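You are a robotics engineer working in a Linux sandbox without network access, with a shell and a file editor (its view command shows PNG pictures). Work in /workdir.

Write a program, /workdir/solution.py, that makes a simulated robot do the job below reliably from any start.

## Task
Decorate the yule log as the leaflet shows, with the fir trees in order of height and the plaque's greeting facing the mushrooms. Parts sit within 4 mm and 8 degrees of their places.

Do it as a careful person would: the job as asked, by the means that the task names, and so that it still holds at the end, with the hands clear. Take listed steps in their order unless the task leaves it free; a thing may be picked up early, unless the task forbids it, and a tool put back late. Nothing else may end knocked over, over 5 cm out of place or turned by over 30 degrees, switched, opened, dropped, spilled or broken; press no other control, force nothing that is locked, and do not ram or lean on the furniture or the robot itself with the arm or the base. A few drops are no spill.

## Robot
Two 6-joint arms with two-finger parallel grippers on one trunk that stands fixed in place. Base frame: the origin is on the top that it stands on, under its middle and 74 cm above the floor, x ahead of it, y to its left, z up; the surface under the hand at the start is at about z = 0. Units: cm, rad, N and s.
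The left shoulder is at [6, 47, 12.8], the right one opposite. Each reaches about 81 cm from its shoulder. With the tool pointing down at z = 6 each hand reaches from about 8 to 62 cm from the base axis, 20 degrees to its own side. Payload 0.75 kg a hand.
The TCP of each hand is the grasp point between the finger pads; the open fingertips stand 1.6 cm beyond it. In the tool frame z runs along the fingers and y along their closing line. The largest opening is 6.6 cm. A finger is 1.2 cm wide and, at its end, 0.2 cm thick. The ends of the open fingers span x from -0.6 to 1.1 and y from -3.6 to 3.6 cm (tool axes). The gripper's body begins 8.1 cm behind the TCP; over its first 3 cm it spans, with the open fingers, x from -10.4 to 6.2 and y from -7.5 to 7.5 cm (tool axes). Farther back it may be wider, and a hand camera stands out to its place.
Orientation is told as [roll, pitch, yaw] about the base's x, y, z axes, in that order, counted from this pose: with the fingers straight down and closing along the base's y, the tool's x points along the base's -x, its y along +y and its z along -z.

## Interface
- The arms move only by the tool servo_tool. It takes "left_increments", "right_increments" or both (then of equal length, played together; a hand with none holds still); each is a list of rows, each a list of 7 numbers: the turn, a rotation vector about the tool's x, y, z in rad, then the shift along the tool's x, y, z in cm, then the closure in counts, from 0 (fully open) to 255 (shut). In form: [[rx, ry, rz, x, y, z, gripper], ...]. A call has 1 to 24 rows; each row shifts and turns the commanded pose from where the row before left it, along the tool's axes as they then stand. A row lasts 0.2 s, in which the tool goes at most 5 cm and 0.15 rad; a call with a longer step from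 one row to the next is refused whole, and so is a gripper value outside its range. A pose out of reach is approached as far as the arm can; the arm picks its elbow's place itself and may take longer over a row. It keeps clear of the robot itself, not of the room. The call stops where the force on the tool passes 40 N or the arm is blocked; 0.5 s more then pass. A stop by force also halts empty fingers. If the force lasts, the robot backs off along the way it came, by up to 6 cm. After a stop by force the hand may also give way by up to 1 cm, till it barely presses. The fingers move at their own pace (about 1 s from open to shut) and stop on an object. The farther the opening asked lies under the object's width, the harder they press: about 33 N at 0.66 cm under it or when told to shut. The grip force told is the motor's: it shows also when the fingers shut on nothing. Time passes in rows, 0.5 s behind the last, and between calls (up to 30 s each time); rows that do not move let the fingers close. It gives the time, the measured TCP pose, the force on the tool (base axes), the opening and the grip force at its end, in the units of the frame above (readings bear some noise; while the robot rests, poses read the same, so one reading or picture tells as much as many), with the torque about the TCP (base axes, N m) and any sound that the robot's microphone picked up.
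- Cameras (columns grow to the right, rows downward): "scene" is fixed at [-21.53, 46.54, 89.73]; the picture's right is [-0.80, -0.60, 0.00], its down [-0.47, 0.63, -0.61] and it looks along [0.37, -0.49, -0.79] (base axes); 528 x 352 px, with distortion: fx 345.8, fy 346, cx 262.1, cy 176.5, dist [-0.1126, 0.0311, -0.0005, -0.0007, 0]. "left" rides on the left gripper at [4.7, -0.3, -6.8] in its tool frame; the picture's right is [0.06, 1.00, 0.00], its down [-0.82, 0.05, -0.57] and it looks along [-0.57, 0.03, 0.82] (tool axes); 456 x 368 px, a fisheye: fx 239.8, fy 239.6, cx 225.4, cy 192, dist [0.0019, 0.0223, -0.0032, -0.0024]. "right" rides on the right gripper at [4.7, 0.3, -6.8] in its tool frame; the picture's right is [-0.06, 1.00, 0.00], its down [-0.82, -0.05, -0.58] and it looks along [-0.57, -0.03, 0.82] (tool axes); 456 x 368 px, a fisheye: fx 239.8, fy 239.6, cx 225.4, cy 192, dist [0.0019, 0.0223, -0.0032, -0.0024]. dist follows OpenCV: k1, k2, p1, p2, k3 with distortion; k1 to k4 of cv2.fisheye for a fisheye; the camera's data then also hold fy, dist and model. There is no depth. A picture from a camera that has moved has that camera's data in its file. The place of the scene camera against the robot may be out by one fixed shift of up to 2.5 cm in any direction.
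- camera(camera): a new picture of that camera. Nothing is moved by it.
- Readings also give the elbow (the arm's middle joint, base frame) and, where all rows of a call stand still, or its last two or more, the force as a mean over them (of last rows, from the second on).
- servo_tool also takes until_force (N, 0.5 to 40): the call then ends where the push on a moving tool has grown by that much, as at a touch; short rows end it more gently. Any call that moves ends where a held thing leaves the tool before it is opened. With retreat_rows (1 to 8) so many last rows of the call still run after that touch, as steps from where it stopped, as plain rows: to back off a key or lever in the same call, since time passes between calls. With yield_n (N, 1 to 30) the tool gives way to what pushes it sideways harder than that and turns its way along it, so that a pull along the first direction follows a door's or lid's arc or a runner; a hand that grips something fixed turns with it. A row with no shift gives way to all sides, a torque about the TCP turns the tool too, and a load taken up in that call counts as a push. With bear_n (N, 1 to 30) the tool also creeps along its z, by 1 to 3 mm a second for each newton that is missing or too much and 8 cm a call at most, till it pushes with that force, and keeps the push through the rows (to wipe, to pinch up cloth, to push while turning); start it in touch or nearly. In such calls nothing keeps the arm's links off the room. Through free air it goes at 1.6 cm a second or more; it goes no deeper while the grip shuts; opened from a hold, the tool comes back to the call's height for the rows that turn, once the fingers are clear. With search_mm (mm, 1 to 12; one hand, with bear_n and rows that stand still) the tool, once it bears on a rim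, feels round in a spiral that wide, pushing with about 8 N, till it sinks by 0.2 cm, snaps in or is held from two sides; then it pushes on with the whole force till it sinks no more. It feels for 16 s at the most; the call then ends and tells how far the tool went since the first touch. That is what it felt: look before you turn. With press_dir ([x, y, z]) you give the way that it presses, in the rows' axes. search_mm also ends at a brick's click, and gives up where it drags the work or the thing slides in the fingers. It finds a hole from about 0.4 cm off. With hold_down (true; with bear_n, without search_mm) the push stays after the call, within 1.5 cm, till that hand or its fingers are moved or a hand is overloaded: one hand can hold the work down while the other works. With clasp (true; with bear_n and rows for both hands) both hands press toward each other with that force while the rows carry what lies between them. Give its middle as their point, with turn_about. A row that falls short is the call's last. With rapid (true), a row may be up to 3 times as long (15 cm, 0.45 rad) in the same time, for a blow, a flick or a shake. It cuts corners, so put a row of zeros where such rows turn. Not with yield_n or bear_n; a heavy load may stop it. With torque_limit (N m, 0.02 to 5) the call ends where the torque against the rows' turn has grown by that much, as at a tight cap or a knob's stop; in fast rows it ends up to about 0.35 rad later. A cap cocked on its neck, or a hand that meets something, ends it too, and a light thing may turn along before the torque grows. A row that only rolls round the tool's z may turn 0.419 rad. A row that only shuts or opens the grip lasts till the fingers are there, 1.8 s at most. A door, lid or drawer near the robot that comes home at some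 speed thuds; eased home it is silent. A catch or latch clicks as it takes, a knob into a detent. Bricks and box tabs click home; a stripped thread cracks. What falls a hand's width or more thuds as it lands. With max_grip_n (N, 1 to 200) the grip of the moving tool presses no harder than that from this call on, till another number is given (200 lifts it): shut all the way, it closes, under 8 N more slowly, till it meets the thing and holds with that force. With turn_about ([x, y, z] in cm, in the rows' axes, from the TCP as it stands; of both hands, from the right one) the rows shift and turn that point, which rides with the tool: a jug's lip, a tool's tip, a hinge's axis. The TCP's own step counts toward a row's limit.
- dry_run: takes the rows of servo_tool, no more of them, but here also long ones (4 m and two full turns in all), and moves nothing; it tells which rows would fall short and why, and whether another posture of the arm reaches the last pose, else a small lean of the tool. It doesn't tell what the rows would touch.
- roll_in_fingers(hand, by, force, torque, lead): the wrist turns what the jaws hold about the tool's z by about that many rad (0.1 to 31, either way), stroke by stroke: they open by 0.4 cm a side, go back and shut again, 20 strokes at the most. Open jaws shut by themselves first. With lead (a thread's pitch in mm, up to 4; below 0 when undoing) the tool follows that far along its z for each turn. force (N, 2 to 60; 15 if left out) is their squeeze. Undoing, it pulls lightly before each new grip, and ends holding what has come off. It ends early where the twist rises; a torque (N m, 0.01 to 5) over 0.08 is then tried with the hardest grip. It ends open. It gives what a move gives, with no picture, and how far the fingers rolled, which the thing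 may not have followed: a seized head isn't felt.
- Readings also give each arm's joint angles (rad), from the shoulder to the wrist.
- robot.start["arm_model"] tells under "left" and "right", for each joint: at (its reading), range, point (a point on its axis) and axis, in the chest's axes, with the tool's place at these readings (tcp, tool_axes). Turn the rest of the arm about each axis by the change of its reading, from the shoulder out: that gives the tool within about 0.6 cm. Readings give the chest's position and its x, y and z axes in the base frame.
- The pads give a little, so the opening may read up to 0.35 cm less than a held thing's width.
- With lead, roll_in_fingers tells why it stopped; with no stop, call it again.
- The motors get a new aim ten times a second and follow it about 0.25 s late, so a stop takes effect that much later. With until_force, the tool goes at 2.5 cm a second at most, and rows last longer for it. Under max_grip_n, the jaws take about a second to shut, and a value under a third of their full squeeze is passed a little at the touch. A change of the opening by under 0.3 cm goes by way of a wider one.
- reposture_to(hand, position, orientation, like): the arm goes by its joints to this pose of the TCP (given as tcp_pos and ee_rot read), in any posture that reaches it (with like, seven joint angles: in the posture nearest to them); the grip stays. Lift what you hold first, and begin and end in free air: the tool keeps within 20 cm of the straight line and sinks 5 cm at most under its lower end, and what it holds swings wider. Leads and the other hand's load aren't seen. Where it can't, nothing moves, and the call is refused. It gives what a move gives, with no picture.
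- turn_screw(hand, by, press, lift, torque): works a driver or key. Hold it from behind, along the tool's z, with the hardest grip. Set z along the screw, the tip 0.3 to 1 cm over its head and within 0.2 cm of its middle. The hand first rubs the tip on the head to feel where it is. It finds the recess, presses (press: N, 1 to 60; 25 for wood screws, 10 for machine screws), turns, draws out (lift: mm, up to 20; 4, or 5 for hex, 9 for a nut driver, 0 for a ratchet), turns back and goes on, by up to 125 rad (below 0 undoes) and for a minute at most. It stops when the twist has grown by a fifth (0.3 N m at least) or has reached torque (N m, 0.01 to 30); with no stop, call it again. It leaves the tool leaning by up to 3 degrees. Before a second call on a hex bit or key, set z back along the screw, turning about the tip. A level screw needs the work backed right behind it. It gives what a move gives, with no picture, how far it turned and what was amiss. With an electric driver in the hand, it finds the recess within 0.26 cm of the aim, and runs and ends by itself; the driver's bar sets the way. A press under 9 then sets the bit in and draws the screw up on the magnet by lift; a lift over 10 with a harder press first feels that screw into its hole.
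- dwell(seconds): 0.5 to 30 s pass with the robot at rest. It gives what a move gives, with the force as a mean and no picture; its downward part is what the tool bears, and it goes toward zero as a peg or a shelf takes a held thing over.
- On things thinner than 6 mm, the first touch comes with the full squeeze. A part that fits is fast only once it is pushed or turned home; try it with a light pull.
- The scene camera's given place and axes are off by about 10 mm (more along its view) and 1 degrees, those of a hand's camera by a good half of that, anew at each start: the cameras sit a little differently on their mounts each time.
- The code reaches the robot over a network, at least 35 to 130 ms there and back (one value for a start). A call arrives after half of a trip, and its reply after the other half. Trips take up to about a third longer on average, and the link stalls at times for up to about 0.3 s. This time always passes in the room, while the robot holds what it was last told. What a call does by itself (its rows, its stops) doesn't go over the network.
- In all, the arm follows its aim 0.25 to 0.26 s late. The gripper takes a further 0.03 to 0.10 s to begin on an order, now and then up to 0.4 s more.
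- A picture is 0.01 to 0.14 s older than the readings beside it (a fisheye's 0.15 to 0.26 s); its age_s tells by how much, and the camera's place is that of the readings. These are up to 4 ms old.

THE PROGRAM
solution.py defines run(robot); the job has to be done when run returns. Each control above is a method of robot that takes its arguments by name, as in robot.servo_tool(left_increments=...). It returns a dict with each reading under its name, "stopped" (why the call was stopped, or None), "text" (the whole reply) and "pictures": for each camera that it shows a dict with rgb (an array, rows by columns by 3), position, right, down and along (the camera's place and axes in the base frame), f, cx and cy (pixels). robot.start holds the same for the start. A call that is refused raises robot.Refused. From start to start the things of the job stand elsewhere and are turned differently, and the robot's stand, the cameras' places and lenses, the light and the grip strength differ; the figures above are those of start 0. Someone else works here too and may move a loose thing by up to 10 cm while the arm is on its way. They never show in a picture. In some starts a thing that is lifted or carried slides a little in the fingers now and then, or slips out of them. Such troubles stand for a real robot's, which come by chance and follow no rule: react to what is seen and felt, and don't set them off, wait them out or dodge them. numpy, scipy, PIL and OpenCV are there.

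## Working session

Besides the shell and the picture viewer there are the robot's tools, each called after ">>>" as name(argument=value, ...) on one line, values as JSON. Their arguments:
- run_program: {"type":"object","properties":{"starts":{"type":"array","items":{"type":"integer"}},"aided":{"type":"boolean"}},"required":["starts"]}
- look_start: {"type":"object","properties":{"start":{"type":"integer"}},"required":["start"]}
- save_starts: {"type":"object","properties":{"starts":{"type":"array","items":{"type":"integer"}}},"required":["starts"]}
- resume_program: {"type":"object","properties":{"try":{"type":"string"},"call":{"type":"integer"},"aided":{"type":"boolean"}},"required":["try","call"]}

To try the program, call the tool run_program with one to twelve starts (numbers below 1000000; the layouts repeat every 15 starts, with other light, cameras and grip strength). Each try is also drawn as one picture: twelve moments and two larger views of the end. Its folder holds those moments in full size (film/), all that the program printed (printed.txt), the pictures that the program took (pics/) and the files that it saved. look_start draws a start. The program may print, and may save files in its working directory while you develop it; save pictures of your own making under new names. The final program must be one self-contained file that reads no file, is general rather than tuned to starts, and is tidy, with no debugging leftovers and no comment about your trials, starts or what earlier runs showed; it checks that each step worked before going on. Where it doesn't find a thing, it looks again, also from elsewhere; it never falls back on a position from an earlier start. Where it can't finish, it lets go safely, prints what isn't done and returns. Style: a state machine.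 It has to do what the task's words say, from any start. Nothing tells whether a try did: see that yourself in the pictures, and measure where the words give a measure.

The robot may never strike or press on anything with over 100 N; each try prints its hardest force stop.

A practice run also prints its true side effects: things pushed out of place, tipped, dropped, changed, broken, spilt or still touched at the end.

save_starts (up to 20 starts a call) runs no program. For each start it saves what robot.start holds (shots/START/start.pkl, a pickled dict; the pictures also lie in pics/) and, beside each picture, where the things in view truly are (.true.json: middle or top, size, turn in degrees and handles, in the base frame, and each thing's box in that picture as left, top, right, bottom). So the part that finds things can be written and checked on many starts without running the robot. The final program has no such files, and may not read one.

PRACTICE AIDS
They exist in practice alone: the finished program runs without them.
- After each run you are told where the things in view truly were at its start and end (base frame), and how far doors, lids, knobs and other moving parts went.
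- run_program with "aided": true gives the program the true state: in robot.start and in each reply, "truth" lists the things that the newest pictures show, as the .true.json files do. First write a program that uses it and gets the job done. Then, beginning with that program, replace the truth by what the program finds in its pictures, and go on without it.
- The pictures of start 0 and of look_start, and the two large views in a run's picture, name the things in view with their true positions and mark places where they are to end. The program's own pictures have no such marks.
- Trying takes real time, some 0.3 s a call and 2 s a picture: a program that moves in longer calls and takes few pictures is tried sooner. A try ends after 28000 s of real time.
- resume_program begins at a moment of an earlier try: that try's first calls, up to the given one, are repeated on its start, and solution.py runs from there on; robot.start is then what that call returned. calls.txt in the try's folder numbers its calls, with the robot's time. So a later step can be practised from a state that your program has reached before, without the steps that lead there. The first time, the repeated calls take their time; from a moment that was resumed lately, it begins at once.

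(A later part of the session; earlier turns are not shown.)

```bash
cd /workdir && wc -l src/*.py && cat build.sh && ls dev
```

```text
   82 src/10_geometry.py
  207 src/15_shapes.py
  223 src/20_arm.py
   32 src/28_colour.py
  261 src/30_vision.py
  183 src/35_finding.py
  184 src/40_planning.py
   93 src/45_hands.py
  197 src/50_bench.py
  287 src/60_job.py
 1749 total
#!/bin/sh
# build.sh [extra files]: concatenates src/*.py (and extras) into solution.py and dev/sol.py
cd /workdir; cat src/*.py > dev/sol.py; cat src/*.py "$@" > solution.py
F.pkl
G_013_start5.pkl
G_014_start22.pkl
O.pkl
V.pkl
V2.pkl
all.pkl
an1.py
an2.py
an3.py
b1.py
b2.py
b3.py
b4.py
b5.py
ba.py
ba2.py
base0.py
cal.pkl
col.pkl
ed.py
exp4.py
exp5.py
exp6.py
exp7.py
exp8.py
f1.py
f2.py
f3.py
f4.py
fing.py
g1.py
geo.py
kin.py
lib.py
p1.py
p2.py
p3.py
p4.py
p5.py
p6.py
self.pkl
show.py
sol.py
t1.py
t10.py
t11.py
t12.py
t2.py
t3.py
t4.py
t5.py
t6.py
t7.py
t8.py
t9.py
trace.py
views.py
wire.py
```

```bash
cd /workdir && cat src/10_geometry.py src/15_shapes.py src/20_arm.py
```

```text
"""Decorates the yule log: end plates, fir trees, plaque, mushroom stems, mushroom caps.

Lengths are in cm and angles in rad unless a name says degrees. A pose is a 4 x 4 matrix.
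"""
import contextlib
import itertools

import cv2
import numpy as np
from scipy.optimize import least_squares
from scipy.sparse.csgraph import dijkstra
from scipy.spatial import ConvexHull
from scipy.spatial.transform import Rotation


class Trouble(Exception):
    """A step did not work; the state machine decides what follows."""


# ---------------------------------------------------------------- poses

TOOL_DOWN = np.diag([-1.0, 1.0, -1.0, 1.0])
UP = np.array([0.0, 0.0, 1.0])


def pose(shift=(0, 0, 0), turn=(0, 0, 0)):
    T = np.eye(4)
    T[:3, :3] = cv2.Rodrigues(np.array(turn, float))[0]
    T[:3, 3] = shift
    return T


def flat_pose(x, y, yaw=0.0, z=0.0):
    return pose((x, y, z), (0, 0, yaw))


def from_twist(v):
    return pose(v[:3], v[3:6])


def to_twist(T):
    return np.r_[T[:3, 3], Rotation.from_matrix(T[:3, :3]).as_rotvec()]


def inverse(T):
    out = np.eye(4)
    out[:3, :3] = T[:3, :3].T
    out[:3, 3] = -T[:3, :3].T @ T[:3, 3]
    return out


def apply(T, points):
    return np.asarray(points, float) @ T[:3, :3].T + T[:3, 3]


def shifted(T, by):
    out = T.copy()
    out[:3, 3] += by
    return out


def yaw_of(T):
    return np.arctan2(T[1, 0], T[0, 0])


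def lean_of(T):
    return np.arccos(np.clip(T[2, 2], -1, 1))


def wrap(angle):
    return (angle + np.pi) % (2 * np.pi) - np.pi


def unit(v):
    v = np.asarray(v, float)
    return v / (np.linalg.norm(v, axis=-1, keepdims=True) + 1e-12)


def tool_pose(point, heading_deg, tilt_deg=0.0):
    """Fingers down and leaning by tilt towards the heading, the way that the camera looks."""
    heading, tilt = np.radians([heading_deg, tilt_deg])
    return pose(point, (0, 0, heading)) @ pose(turn=(0, -tilt, 0)) @ TOOL_DOWN


# ---------------------------------------------------------------- shapes

class Solid:
    """A convex piece of a thing. Its colour names the layer of a picture in which its outline shows."""

    def __init__(self, corners, colour=None):
        self.corners, self.colour = np.array(corners, float), colour
        hull = ConvexHull(self.corners)
        self.planes = np.unique(hull.equations.round(5), axis=0)
        self.middle = (self.corners.min(axis=0) + self.corners.max(axis=0)) / 2
        self.radius = np.linalg.norm(self.corners - self.middle, axis=1).max()
        edges = [(*np.delete(hull.simplices[face], k), face, other)
                 for face, row in enumerate(hull.neighbors) for k, other in enumerate(row)
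                 if face < other and hull.equations[face, :3] @ hull.equations[other, :3] < 0.99999]
        edges = np.array(edges)
        self.ends, self.sides = edges[:, :2], hull.equations[edges[:, 2:]]
        self.triangles = self.corners[hull.simplices]

    def distance(self, points):
        return (points @ self.planes[:, :3].T + self.planes[:, 3]).max(axis=-1)

    def depth(self, eye, rays):
        """How far along each unit ray the solid is met; infinite where it is missed."""
        out = np.full(len(rays), np.inf)
        near = np.linalg.norm(np.cross(rays, self.middle - eye), axis=1) < self.radius
        if near.any():
            slope = rays[near] @ self.planes[:, :3].T + 1e-12
            reach = -(self.planes[:, :3] @ eye + self.planes[:, 3]) / slope
            enter = np.where(slope < 0, reach, 0).max(axis=1)
            leave = np.where(slope > 0, reach, np.inf).min(axis=1)
            out[near] = np.where(enter < leave, enter, np.inf)
        return out

    def outline(self, eye, spacing):
        """Points on the outline seen from the eye, that angle apart, with tangents and outward directions."""
        facing = self.sides[..., :3] @ eye + self.sides[..., 3] > 0
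        chosen = np.flatnonzero(facing[:, 0] != facing[:, 1])
        a, b = self.corners[self.ends[chosen, 0]], self.corners[self.ends[chosen, 1]]
        spans = np.linalg.norm(unit(a - eye) - unit(b - eye), axis=1) + 1e-9
        marks = np.arange(spacing / 2, spans.sum(), spacing)
        k = np.searchsorted(np.cumsum(spans), marks)
        share = ((np.cumsum(spans)[k] - marks) / spans[k])[:, None]
        weight = share * np.linalg.norm(a[k] - eye, axis=1, keepdims=True)
        share = weight / (weight + (1 - share) * np.linalg.norm(b[k] - eye, axis=1, keepdims=True))
        points = a[k] + share * (b[k] - a[k])
        return points, unit(b[k] - a[k]), points - self.middle


def box(x, y, z, colour=None):
    """Each of x, y and z is a (low, high) pair, or a half width."""
    return Solid(list(itertools.product(*[v if np.ndim(v) else (-v, v) for v in (x, y, z)])), colour)


def lathe(profile, colour=None, at=(0, 0), sides=32):
    """A round solid from (radius, height) pairs."""
    turn = np.arange(sides) * 2 * np.pi / sides
    return Solid([(at[0] + r * np.cos(a), at[1] + r * np.sin(a), z) for r, z in profile for a in turn], colour)


def line_marks(a, b, count, outward, colour):
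    a, b = np.array(a, float), np.array(b, float)
    return [(a + (b - a) * (k + 0.5) / count, unit(b - a), outward, colour) for k in range(count)]


def circle_marks(centre, radius, count, sign, colour):
    turn = np.arange(count) * 2 * np.pi / count
    ways = np.c_[np.cos(turn), np.sin(turn), 0 * turn]
    return [(centre + radius * way, np.cross(UP, way), sign * way, colour) for way in ways]


class Shape:
    """Solids as they look, marks (edges drawn on them) and the bulk that a hand keeps clear of."""

    def __init__(self, kind, solids, marks=(), bulk=None):
        self.kind, self.solids = kind, solids
        self.marks = [np.array(column) for column in zip(*marks)]
        self.bulk = solids if bulk is None else bulk
        corners = np.vstack([solid.corners for solid in solids])
        self.height = corners[:, 2].max()
        self.radius = np.abs(corners[:, 0]).max()
        self.colour = solids[0].colour
        self.centre = (corners.min(axis=0) + corners.max(axis=0)) / 2
        self.extent = np.linalg.norm(corners - self.centre, axis=1).max()

    def skin(self, spacing):
        """Points all over the bulk, about that far apart."""
        points = [solid.corners for solid in self.bulk]
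        for triangle in np.concatenate([solid.triangles for solid in self.bulk]):
            count = int(2 * np.linalg.norm(np.ptp(triangle, axis=0)) / spacing) + 1
            shares = [(i, j, count - i - j) for i in range(count + 1) for j in range(count + 1 - i)]
            points.append(np.array(shares) @ triangle / count)
        points = np.vstack(points)
        return points[np.unique(np.round(points / spacing), axis=0, return_index=True)[1]]


class Thing:
    def __init__(self, shape, at=None):
        self.shape, self.pose = shape, np.eye(4) if at is None else at

    @property
    def middle(self):
        return apply(self.pose, [0, 0, self.shape.height / 2])

    def distance(self, points):
        local = apply(inverse(self.pose), points)
        return np.min([solid.distance(local) for solid in self.shape.bulk], axis=0)


# The log's frame lies under the middle of its board, with the mushrooms' rings towards -x.
BOARD_TOP, LOG_TOP, LOG_X, LOG_END = 0.8, 7.6, 2.58, 12.52
HOLES_Y, SLOT_Y, GROOVE_Y = (9.33, 4.21, -0.31), -7.24, 12.87
RINGS, RING_TOP = ((-5.03, 8.515), (-5.335, 2.5), (-5.035, -8.52)), 1.36


def log_shape():
    bend = np.linspace(0, np.pi / 2, 9)
    section = [(side * (1.18 + 2.82 * np.cos(a)), LOG_TOP - 2.82 + 2.82 * np.sin(a)) for side in (-1, 1) for a in bend]
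    section += [(-4.0, BOARD_TOP), (4.0, BOARD_TOP)]
    solids = [Solid([(x * (8 - bevel), y * (16 - bevel), z) for x in (-1, 1) for y in (-1, 1)
                     for bevel, z in ((0, 0.62), (0, 0.7), (0.1, BOARD_TOP))], "gold"),
              Solid([(LOG_X + x, y, z) for x, z in section for y in (-LOG_END, LOG_END)], "not gold")]
    marks = []
    for side in (-1, 1):
        solids.append(box((LOG_X - 4.69, LOG_X + 4.69), sorted((side * 13.21, side * 13.9)), (BOARD_TOP, 2.04), "not gold"))
        solids += [box(sorted((LOG_X + way * 4.1, LOG_X + way * 4.69)), sorted((side * 12.17, side * 13.21)),
                       (BOARD_TOP, 2.04), "not gold") for way in (-1, 1)]
        for x, way in ((0.685, side), (0.364, -side)):
            marks += line_marks((LOG_X + side * x, SLOT_Y - 3, LOG_TOP), (LOG_X + side * x, SLOT_Y + 3, LOG_TOP),
                                10, (way, 0, 0), "white")
        marks += [mark for way in (-1, 1) for mark in 2 * line_marks(
            (LOG_X + way * 0.4, SLOT_Y + side * 3.19, LOG_TOP), (LOG_X + way * 0.66, SLOT_Y + side * 3.19, LOG_TOP),
            1, (0, side, 0), "white")]
    for y in HOLES_Y:
        marks += circle_marks((LOG_X, y, LOG_TOP), 0.835, 20, 1, "white")
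        marks += circle_marks((LOG_X, y, LOG_TOP), 0.455, 10, -1, "white")
    bulk = solids + [lathe([(1.55, BOARD_TOP), (1.55, RING_TOP)], at=at, sides=12) for at in RINGS]
    for (x, y), begin in itertools.product(RINGS, np.arange(16) * np.pi / 8):
        solids.append(Solid([(x + r * np.cos(begin + k * np.pi / 16), y + r * np.sin(begin + k * np.pi / 16), z)
                             for r, k in ((1.145, 0), (1.145, 2), (1.547, 0), (1.547, 1), (1.547, 2))
                             for z in (BOARD_TOP, RING_TOP)], "not gold"))
    return Shape("log", solids, marks, bulk)


def flat_shape(kind, half, half_thickness, height, colour):
    """A hand sees it edge on, so its corners are marked: they tell how it lies between the fingers."""
    marks = [mark for side in (-1, 1) for z, way, layer in ((0, -1, colour), (height, 1, "any"))
             for mark in line_marks((side * half, -half_thickness / 2, z), (side * half, half_thickness / 2, z),
                                    6, (side, 0, way), layer)]
    return Shape(kind, [box(half, half_thickness, (0, height), colour)], marks)


def tree_shape(tiers):
    radii, levels = 0.435 + 0.327 * np.arange(tiers)[::-1], PEG + 0.93 * np.arange(tiers + 1)
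    solids = [lathe([(r - 0.11, low), (r - 0.03, low + 0.03), (r, low + 0.11), (r, high - 0.11), (r - 0.03, high - 0.03),
                     (r - 0.11, high)], "green") for r, low, high in zip(radii, levels, levels[1:])]
    solids.append(lathe([(0.15, 0), (0.33, 0.35), (0.33, PEG)], "peg", sides=16))
    return Shape("tree", solids, bulk=[lathe([(radii[0], PEG), (radii[0], levels[1]), (0.44, levels[-1])], sides=12),
                                       solids[-1]])


PEG = 2.73
LOG = log_shape()
PLATE = flat_shape("plate", 4.0, 0.3, 8.0, "brown")
PLAQUE = flat_shape("plaque", 3.05, 0.25, 4.2, "ivory")
TREES = [tree_shape(tiers) for tiers in (6, 5, 4)]
STEM = Shape("stem", [lathe([(0.93, 0), (1.04, 0.15), (1.04, 1.63), (0.51, 2.54)], "cream"),
                      lathe([(0.51, 2.54), (0.51, 3.13), (0.42, 3.28)], "cream", sides=16)])
CAP = Shape("cap", [lathe([(1.67, 0), (1.7, 0.1), (1.7, 0.88), (1.44, 1.41), (0.8, 1.8)], "red")])
RACK_PITCH, RACK_FLOOR, BLOCK_PITCH = 5.5, 0.6, 6.6
RACK = Shape("rack", [box(4.5, 8.0, (0, RACK_FLOOR), "pale")]
             + [box(4.5, (k * RACK_PITCH - 0.9, k * RACK_PITCH + 0.9), (RACK_FLOOR, 1.8), "pale") for k in (-1, 0, 1)])
BLOCK = Shape("block", [box(3.0, 9.5, (0, 3.0), "wood")])
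LEAFLET = Shape("leaflet", [Solid([(x + back, y, z) for x, z in ((0, 0), (13.3, 29)) for back in (0, 0.5) for y in (-21, 21)]),
                            box((0, 13.6), 21, (0, 0.4))],
                line_marks((0, -20.5, 0), (0, 20.5, 0), 40, (-1, 0, 0), "pale")
                + [mark for side in (-1, 1) for a, b in (((0.2, 0.4), (3.7, 8)), ((0.5, 0.2), (13, 0.2)))
                   for mark in line_marks((a[0], 21 * side, a[1]), (b[0], 21 * side, b[1]), 14, (0, side, 0), "pale")])

# A finger in the tool's frame, y counted outward from its pad: the wedge, then the root.
FINGER_TIP = np.array([0.32, 0.0, 1.6])
FINGER_WAIST = [(1.8, 0.3, -3), (1.8, 2.35, -3), (-2.0, 0.4, -3), (-2.0, 2.5, -3)]
FINGER_PIECES = [FINGER_WAIST + list(itertools.product((-0.18, 0.82), (0, 0.2), (1.62,))),
                 FINGER_WAIST + [(2.7, 0.5, -4), (2.7, 2.9, -4), (-3.0, 0.6, -4.5), (-3.0, 2.9, -4.5),
                                 (2.2, 0.5, -6.3), (2.2, 3, -6.3), (-2.6, 0.6, -7), (-2.6, 3, -7)]]
FINGERS = {side: Shape("finger", [Solid(np.multiply(piece, (1, side, 1))) for piece in FINGER_PIECES])
           for side in (-1, 1)}
PALM = Shape("palm", [box((-3.0, 2.6), 7.8, (-9.6, -6.9)), box(3.7, 3.5, (-13.5, -8.3)),
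                      lathe([(4.3, -22.5), (4.3, -13)], sides=12), box((-11.9, -3.5), 2.6, (-13.6, -9)),
                      box((2.5, 6.3), 1.2, (-8.9, -6.7))])


def fingers_of(tool, gap):
    return [Thing(shape, tool @ pose((0, side * gap / 2, 0))) for side, shape in FINGERS.items()]


def finger_edges(gap):
    """The sharp edges of the open fingers, by which a camera's place on the hand is found."""
    marks = []
    for side in (-1, 1):
        def at(x, y, z):
            return x, side * (gap / 2 + y), z
        marks += line_marks(at(0.833, 0.237, 1.414), at(1.430, 1.569, -1.591), 16, (1, side, 0), "dark")
        marks += line_marks(at(-0.280, 0.017, 1.295), at(-2.388, 0.605, -4.512), 24, (0, -side, 0), "dark")
        marks += line_marks(at(0.666, 0.013, 1.605), at(-0.034, 0.013, 1.601), 6, (0, -side, 0), "dark")
    return Shape("finger edges", [box(0.01, 0.01, 0.01)], marks)


# ---------------------------------------------------------------- the arms

JOINTS, BENDS = [0, 1, 3, 4, 5, 6], [1, 2, 4]
FULL_GAP = 6.6
ROW_SHIFT, ROW_TURN, ROWS_PER_CALL = 4.0, 0.13, 24
JOINT_STEP = 0.6e-3


class Chain:
    """Kinematics of one arm, with its calibration: six joint offsets and three sags."""

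    def __init__(self, start, name):
        model = start["arm_model"][name]
        chest = np.array(start["chest position"])
        self.home = np.array(model["at"])[JOINTS]
        self.limits = np.array(model["range"])[JOINTS]
        self.points = np.array(model["point"])[JOINTS] + chest
        self.axes = unit(np.array(model["axis"])[JOINTS])
        self.tool = pose(chest + model["tcp"], Rotation.from_matrix(np.transpose(model["tool_axes"])).as_rotvec())
        self.calibration = np.zeros(9)

    def frames(self, q):
        """The tool's pose, and each joint's axis and point, at the joint angles q."""
        T, link = np.eye(4), np.eye(4)
        axes, points = np.empty((6, 3)), np.empty((6, 3))
        for i in range(6):
            axes[i] = T[:3, :3] @ self.axes[i]
            points[i] = T[:3, :3] @ self.points[i] + T[:3, 3]
            link[:3, :3] = cv2.Rodrigues(self.axes[i] * (q[i] - self.home[i]))[0]
            link[:3, 3] = self.points[i] - link[:3, :3] @ self.points[i]
            T = T @ link
        return T @ self.tool, axes, points

    def read_pose(self, q):
        return self.frames(q)[0]

    def burdens(self, q):
        """The moments, in kg m, of the arm's weight about the shoulder, the elbow and the wrist."""
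        T, axes, points = self.frames(q)
        masses = ((0.8, points[2]), (0.6, points[4]), (1.0, T[:3, 3] - 12 * T[:3, 2]))
        levers = np.array([sum(mass * (at - points[joint]) for mass, at in masses[k:]) for k, joint in enumerate(BENDS)])
        return (axes[BENDS, 0] * levers[:, 1] - axes[BENDS, 1] * levers[:, 0]) / 100

    def errors(self, q, calibration=None):
        """How far the joints truly stand from their readings q."""
        calibration = self.calibration if calibration is None else calibration
        out = calibration[:6].copy()
        out[BENDS] -= calibration[6:] * self.burdens(q)
        return out

    def true_pose(self, q, calibration=None):
        return self.read_pose(q + self.errors(q, calibration))

    def solve(self, goal, q):
        """Joint angles near q that read as the goal, or None."""
        q = np.array(q, float)
        weight = np.array([1, 1, 1, 20, 20, 20.0])
        for _ in range(40):
            T, axes, points = self.frames(q)
            miss = weight * np.r_[goal[:3, 3] - T[:3, 3], cv2.Rodrigues(goal[:3, :3] @ T[:3, :3].T)[0].ravel()]
            if np.abs(miss).max() < 1e-3:
                return q
            J = np.vstack([np.cross(axes, T[:3, 3] - points).T, axes.T]) * weight[:, None]
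            step = np.linalg.solve(J.T @ J + 0.05 * np.eye(6), J.T @ miss)
            q += step * min(1.0, 0.4 / np.abs(step).max())
        return None

    def solve_true(self, goal, q):
        """Joint readings near q at which the tool truly is at the goal, or None."""
        true = self.solve(goal, q)
        return None if true is None else true - self.errors(true - self.calibration[:6])

    def posture(self, goal):
        """Joint readings for the goal with the elbow up and the wrist bent down, or None."""
        wrist = goal[:3, 3] - 20 * goal[:3, 2] - self.points[1]
        if np.linalg.norm(wrist) > 60:
            return None
        home = self.points[4] - self.points[1]
        waist = self.home[0] + self.axes[0, 2] * wrap(np.arctan2(wrist[1], wrist[0]) - np.arctan2(home[1], home[0]))
        q = np.array([waist, 0.0, 1.7, 0.0, 1.3, 0.0])
        T, axes, _ = self.frames(q)
        q[5] = np.arctan2(np.cross(T[:3, 1], goal[:3, 1]) @ axes[5], T[:3, 1] @ goal[:3, 1])
        q = self.solve_true(goal, q)
        if q is None:
            return None
        q[5] = wrap(q[5])
        return q if self.allows(q) and q[4] > 0.3 else None

    def allows(self, q, margin=0.06):
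        return bool(np.all(q > self.limits[:, 0] + margin) and np.all(q < self.limits[:, 1] - margin) and q[2] > 0.38)


class Friction:
    """By how much each joint's aim must lead it: a bias, and a lag in the way that it moves. A Kalman filter."""

    LAG = np.array([1.8, 16.5, 6.0, 2.3, 4.0, 2.0]) * 1e-3
    SPREAD = np.array([(4, 6, 4, 4, 4, 4), (0.5, 3, 1.5, 0.7, 1, 0.7)]).T * 1e-3
    DRIFT = np.array([(1.5, 1.5, 1.5, 4, 3, 3), (0, 0.3, 0, 0, 0, 0)]).T * 1e-3
    NOISE = 2.5e-3

    def __init__(self, chain):
        self.chain = chain
        self.state = np.c_[np.zeros(6), self.LAG]
        self.doubt = np.square(self.SPREAD)[:, None] * np.eye(2)

    def aim(self, q, way):
        """The aim that brings the joints to q, each moving in its way (1 or -1), or lets them rest there (0)."""
        aim = q + self.state[:, 0] + way * self.state[:, 1]
        aim[1] += (0.026 - 0.009 * way[1]) * (self.chain.burdens(q)[0] + 0.7)
        return aim

    def learn(self, way, shortfall, travel):
        self.doubt += travel * np.square(self.DRIFT)[:, None] * np.eye(2)
        surprise = np.clip(shortfall, -self.LAG - 8e-3, self.LAG + 8e-3)
        for joint in np.flatnonzero(way):
            shows = np.array([1, way[joint]])
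            gain = self.doubt[joint] @ shows / (shows @ self.doubt[joint] @ shows + self.NOISE ** 2)
            self.state[joint] += gain * surprise[joint]
            self.doubt[joint] -= np.outer(gain, shows @ self.doubt[joint])


class Arm:
    """Moves one arm to true poses, making up for the friction and softness of its joints."""

    def __init__(self, robot, name):
        self.robot, self.name = robot, name
        self.chain = Chain(robot.start, name)
        self.friction = Friction(self.chain)
        self.q = self.chain.home.copy()
        self.take(robot.start)
        self.aim = self.q.copy()
        self.closure = 0

    def take(self, reply):
        read = pose(reply[self.name + "_tcp_pos"], Rotation.from_euler("xyz", reply[self.name + "_ee_rot"]).as_rotvec())
        angles = np.array(reply[self.name + "_joint angles"])[JOINTS]
        q = self.chain.solve(read @ TOOL_DOWN, angles)
        self.q = angles if q is None else q
        self.gap = reply[self.name + "_finger_gap"]

    @property
    def pose(self):
        return self.chain.true_pose(self.q)

    def line(self, goal, end=None, start=None, step=ROW_SHIFT):
        """Joint readings along a straight line to the goal; end is its posture where that is far off."""
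        q = self.q if start is None else start
        end = self.chain.solve_true(goal, q) if end is None else end
        if end is None or not self.chain.allows(end, 0.02):
            return None
        first, origin = q, self.chain.true_pose(q)[:3, 3]
        count = int(np.ceil(max(np.linalg.norm(goal[:3, 3] - origin) / step, np.abs(end - q).max() / 0.2, 1)))
        path = []
        for share in np.arange(1, count) / count:
            T = self.chain.true_pose(first + share * (end - first))
            T[:3, 3] = origin + share * (goal[:3, 3] - origin)
            q = self.chain.solve_true(T, first + share * (end - first))
            if q is None or not self.chain.allows(q, 0.02):
                return None
            path.append(q)
        return path + [end]

    def rows(self, aims):
        """Rows of servo_tool that lead from the present aim through the given ones."""
        rows, last = [], self.aim
        for aim in aims:
            for pieces in range(1, 40):
                poses = [self.chain.read_pose(last + (aim - last) * k / pieces) for k in range(pieces + 1)]
                steps = np.array([to_twist(inverse(a) @ b) for a, b in zip(poses, poses[1:])])
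                if (np.linalg.norm(steps[:, :3], axis=1).max() < 4.9
                        and np.linalg.norm(steps[:, 3:], axis=1).max() < ROW_TURN):
                    break
            rows += [[*map(float, s[3:]), *map(float, s[:3]), self.closure] for s in steps]
            last = aim
        return rows

    def send(self, aims, **options):
        rows = self.rows(aims)
        for k in range(0, len(rows), ROWS_PER_CALL):
            reply = self.robot.servo_tool(**{self.name + "_increments": rows[k:k + ROWS_PER_CALL]}, **options)
            self.take(reply)
            if reply["stopped"] or "out of reach" in reply["text"]:
                self.aim, self.friction = self.q.copy(), Friction(self.chain)
                raise Trouble(f"the {self.name} arm was stopped: {reply['stopped'] or 'out of reach'}")
        self.aim = aims[-1]

    def follow(self, path, free=True):
        """Goes through the joint readings of a path. In free air the joints' friction is learnt from it.

        The aims first take up the friction, and let go of it at the end, so that the arm does not creep on.
        """
        ways, way, last, start = [], np.zeros(6), self.q, self.q
        for q in path:
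            moves = np.abs(q - last) > JOINT_STEP
            way, last = np.where(moves, np.sign(q - last), way), np.where(moves, q, last)
            ways.append(way)
        aims = [self.friction.aim(q, way) for q, way in zip(path, ways)]
        self.send([self.friction.aim(start, 0.7 * ways[0]), *aims, *3 * aims[-1:], self.friction.aim(path[-1], 0 * way)])
        if not free:
            return
        if np.linalg.norm(self.chain.read_pose(path[-1])[:3, 3] - self.chain.read_pose(self.q)[:3, 3]) > 2.2:
            raise Trouble(f"the {self.name} arm fell short")
        self.friction.learn(way, path[-1] - self.q, np.abs(self.q - start).max())

    def go(self, goal, step=ROW_SHIFT, free=True):
        path = self.line(goal, step=step)
        if path is None:
            raise Trouble(f"the {self.name} arm cannot reach its goal")
        self.follow(path, free)

    def settle(self, goal, within=0.12, tries=4):
        """Goes to the goal and corrects until the readings are that near to it."""
        for _ in range(tries):
            miss = to_twist(inverse(goal) @ self.pose)
            if np.linalg.norm(miss[:3]) < within and np.linalg.norm(miss[3:]) < 0.012 + within / 20:
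                return
            self.go(goal, step=2.0)

    def set_gap(self, gap, **options):
        self.closure = int(round(255 * np.clip(1 - gap / FULL_GAP, 0, 1)))
        self.send([self.aim], **options)
```

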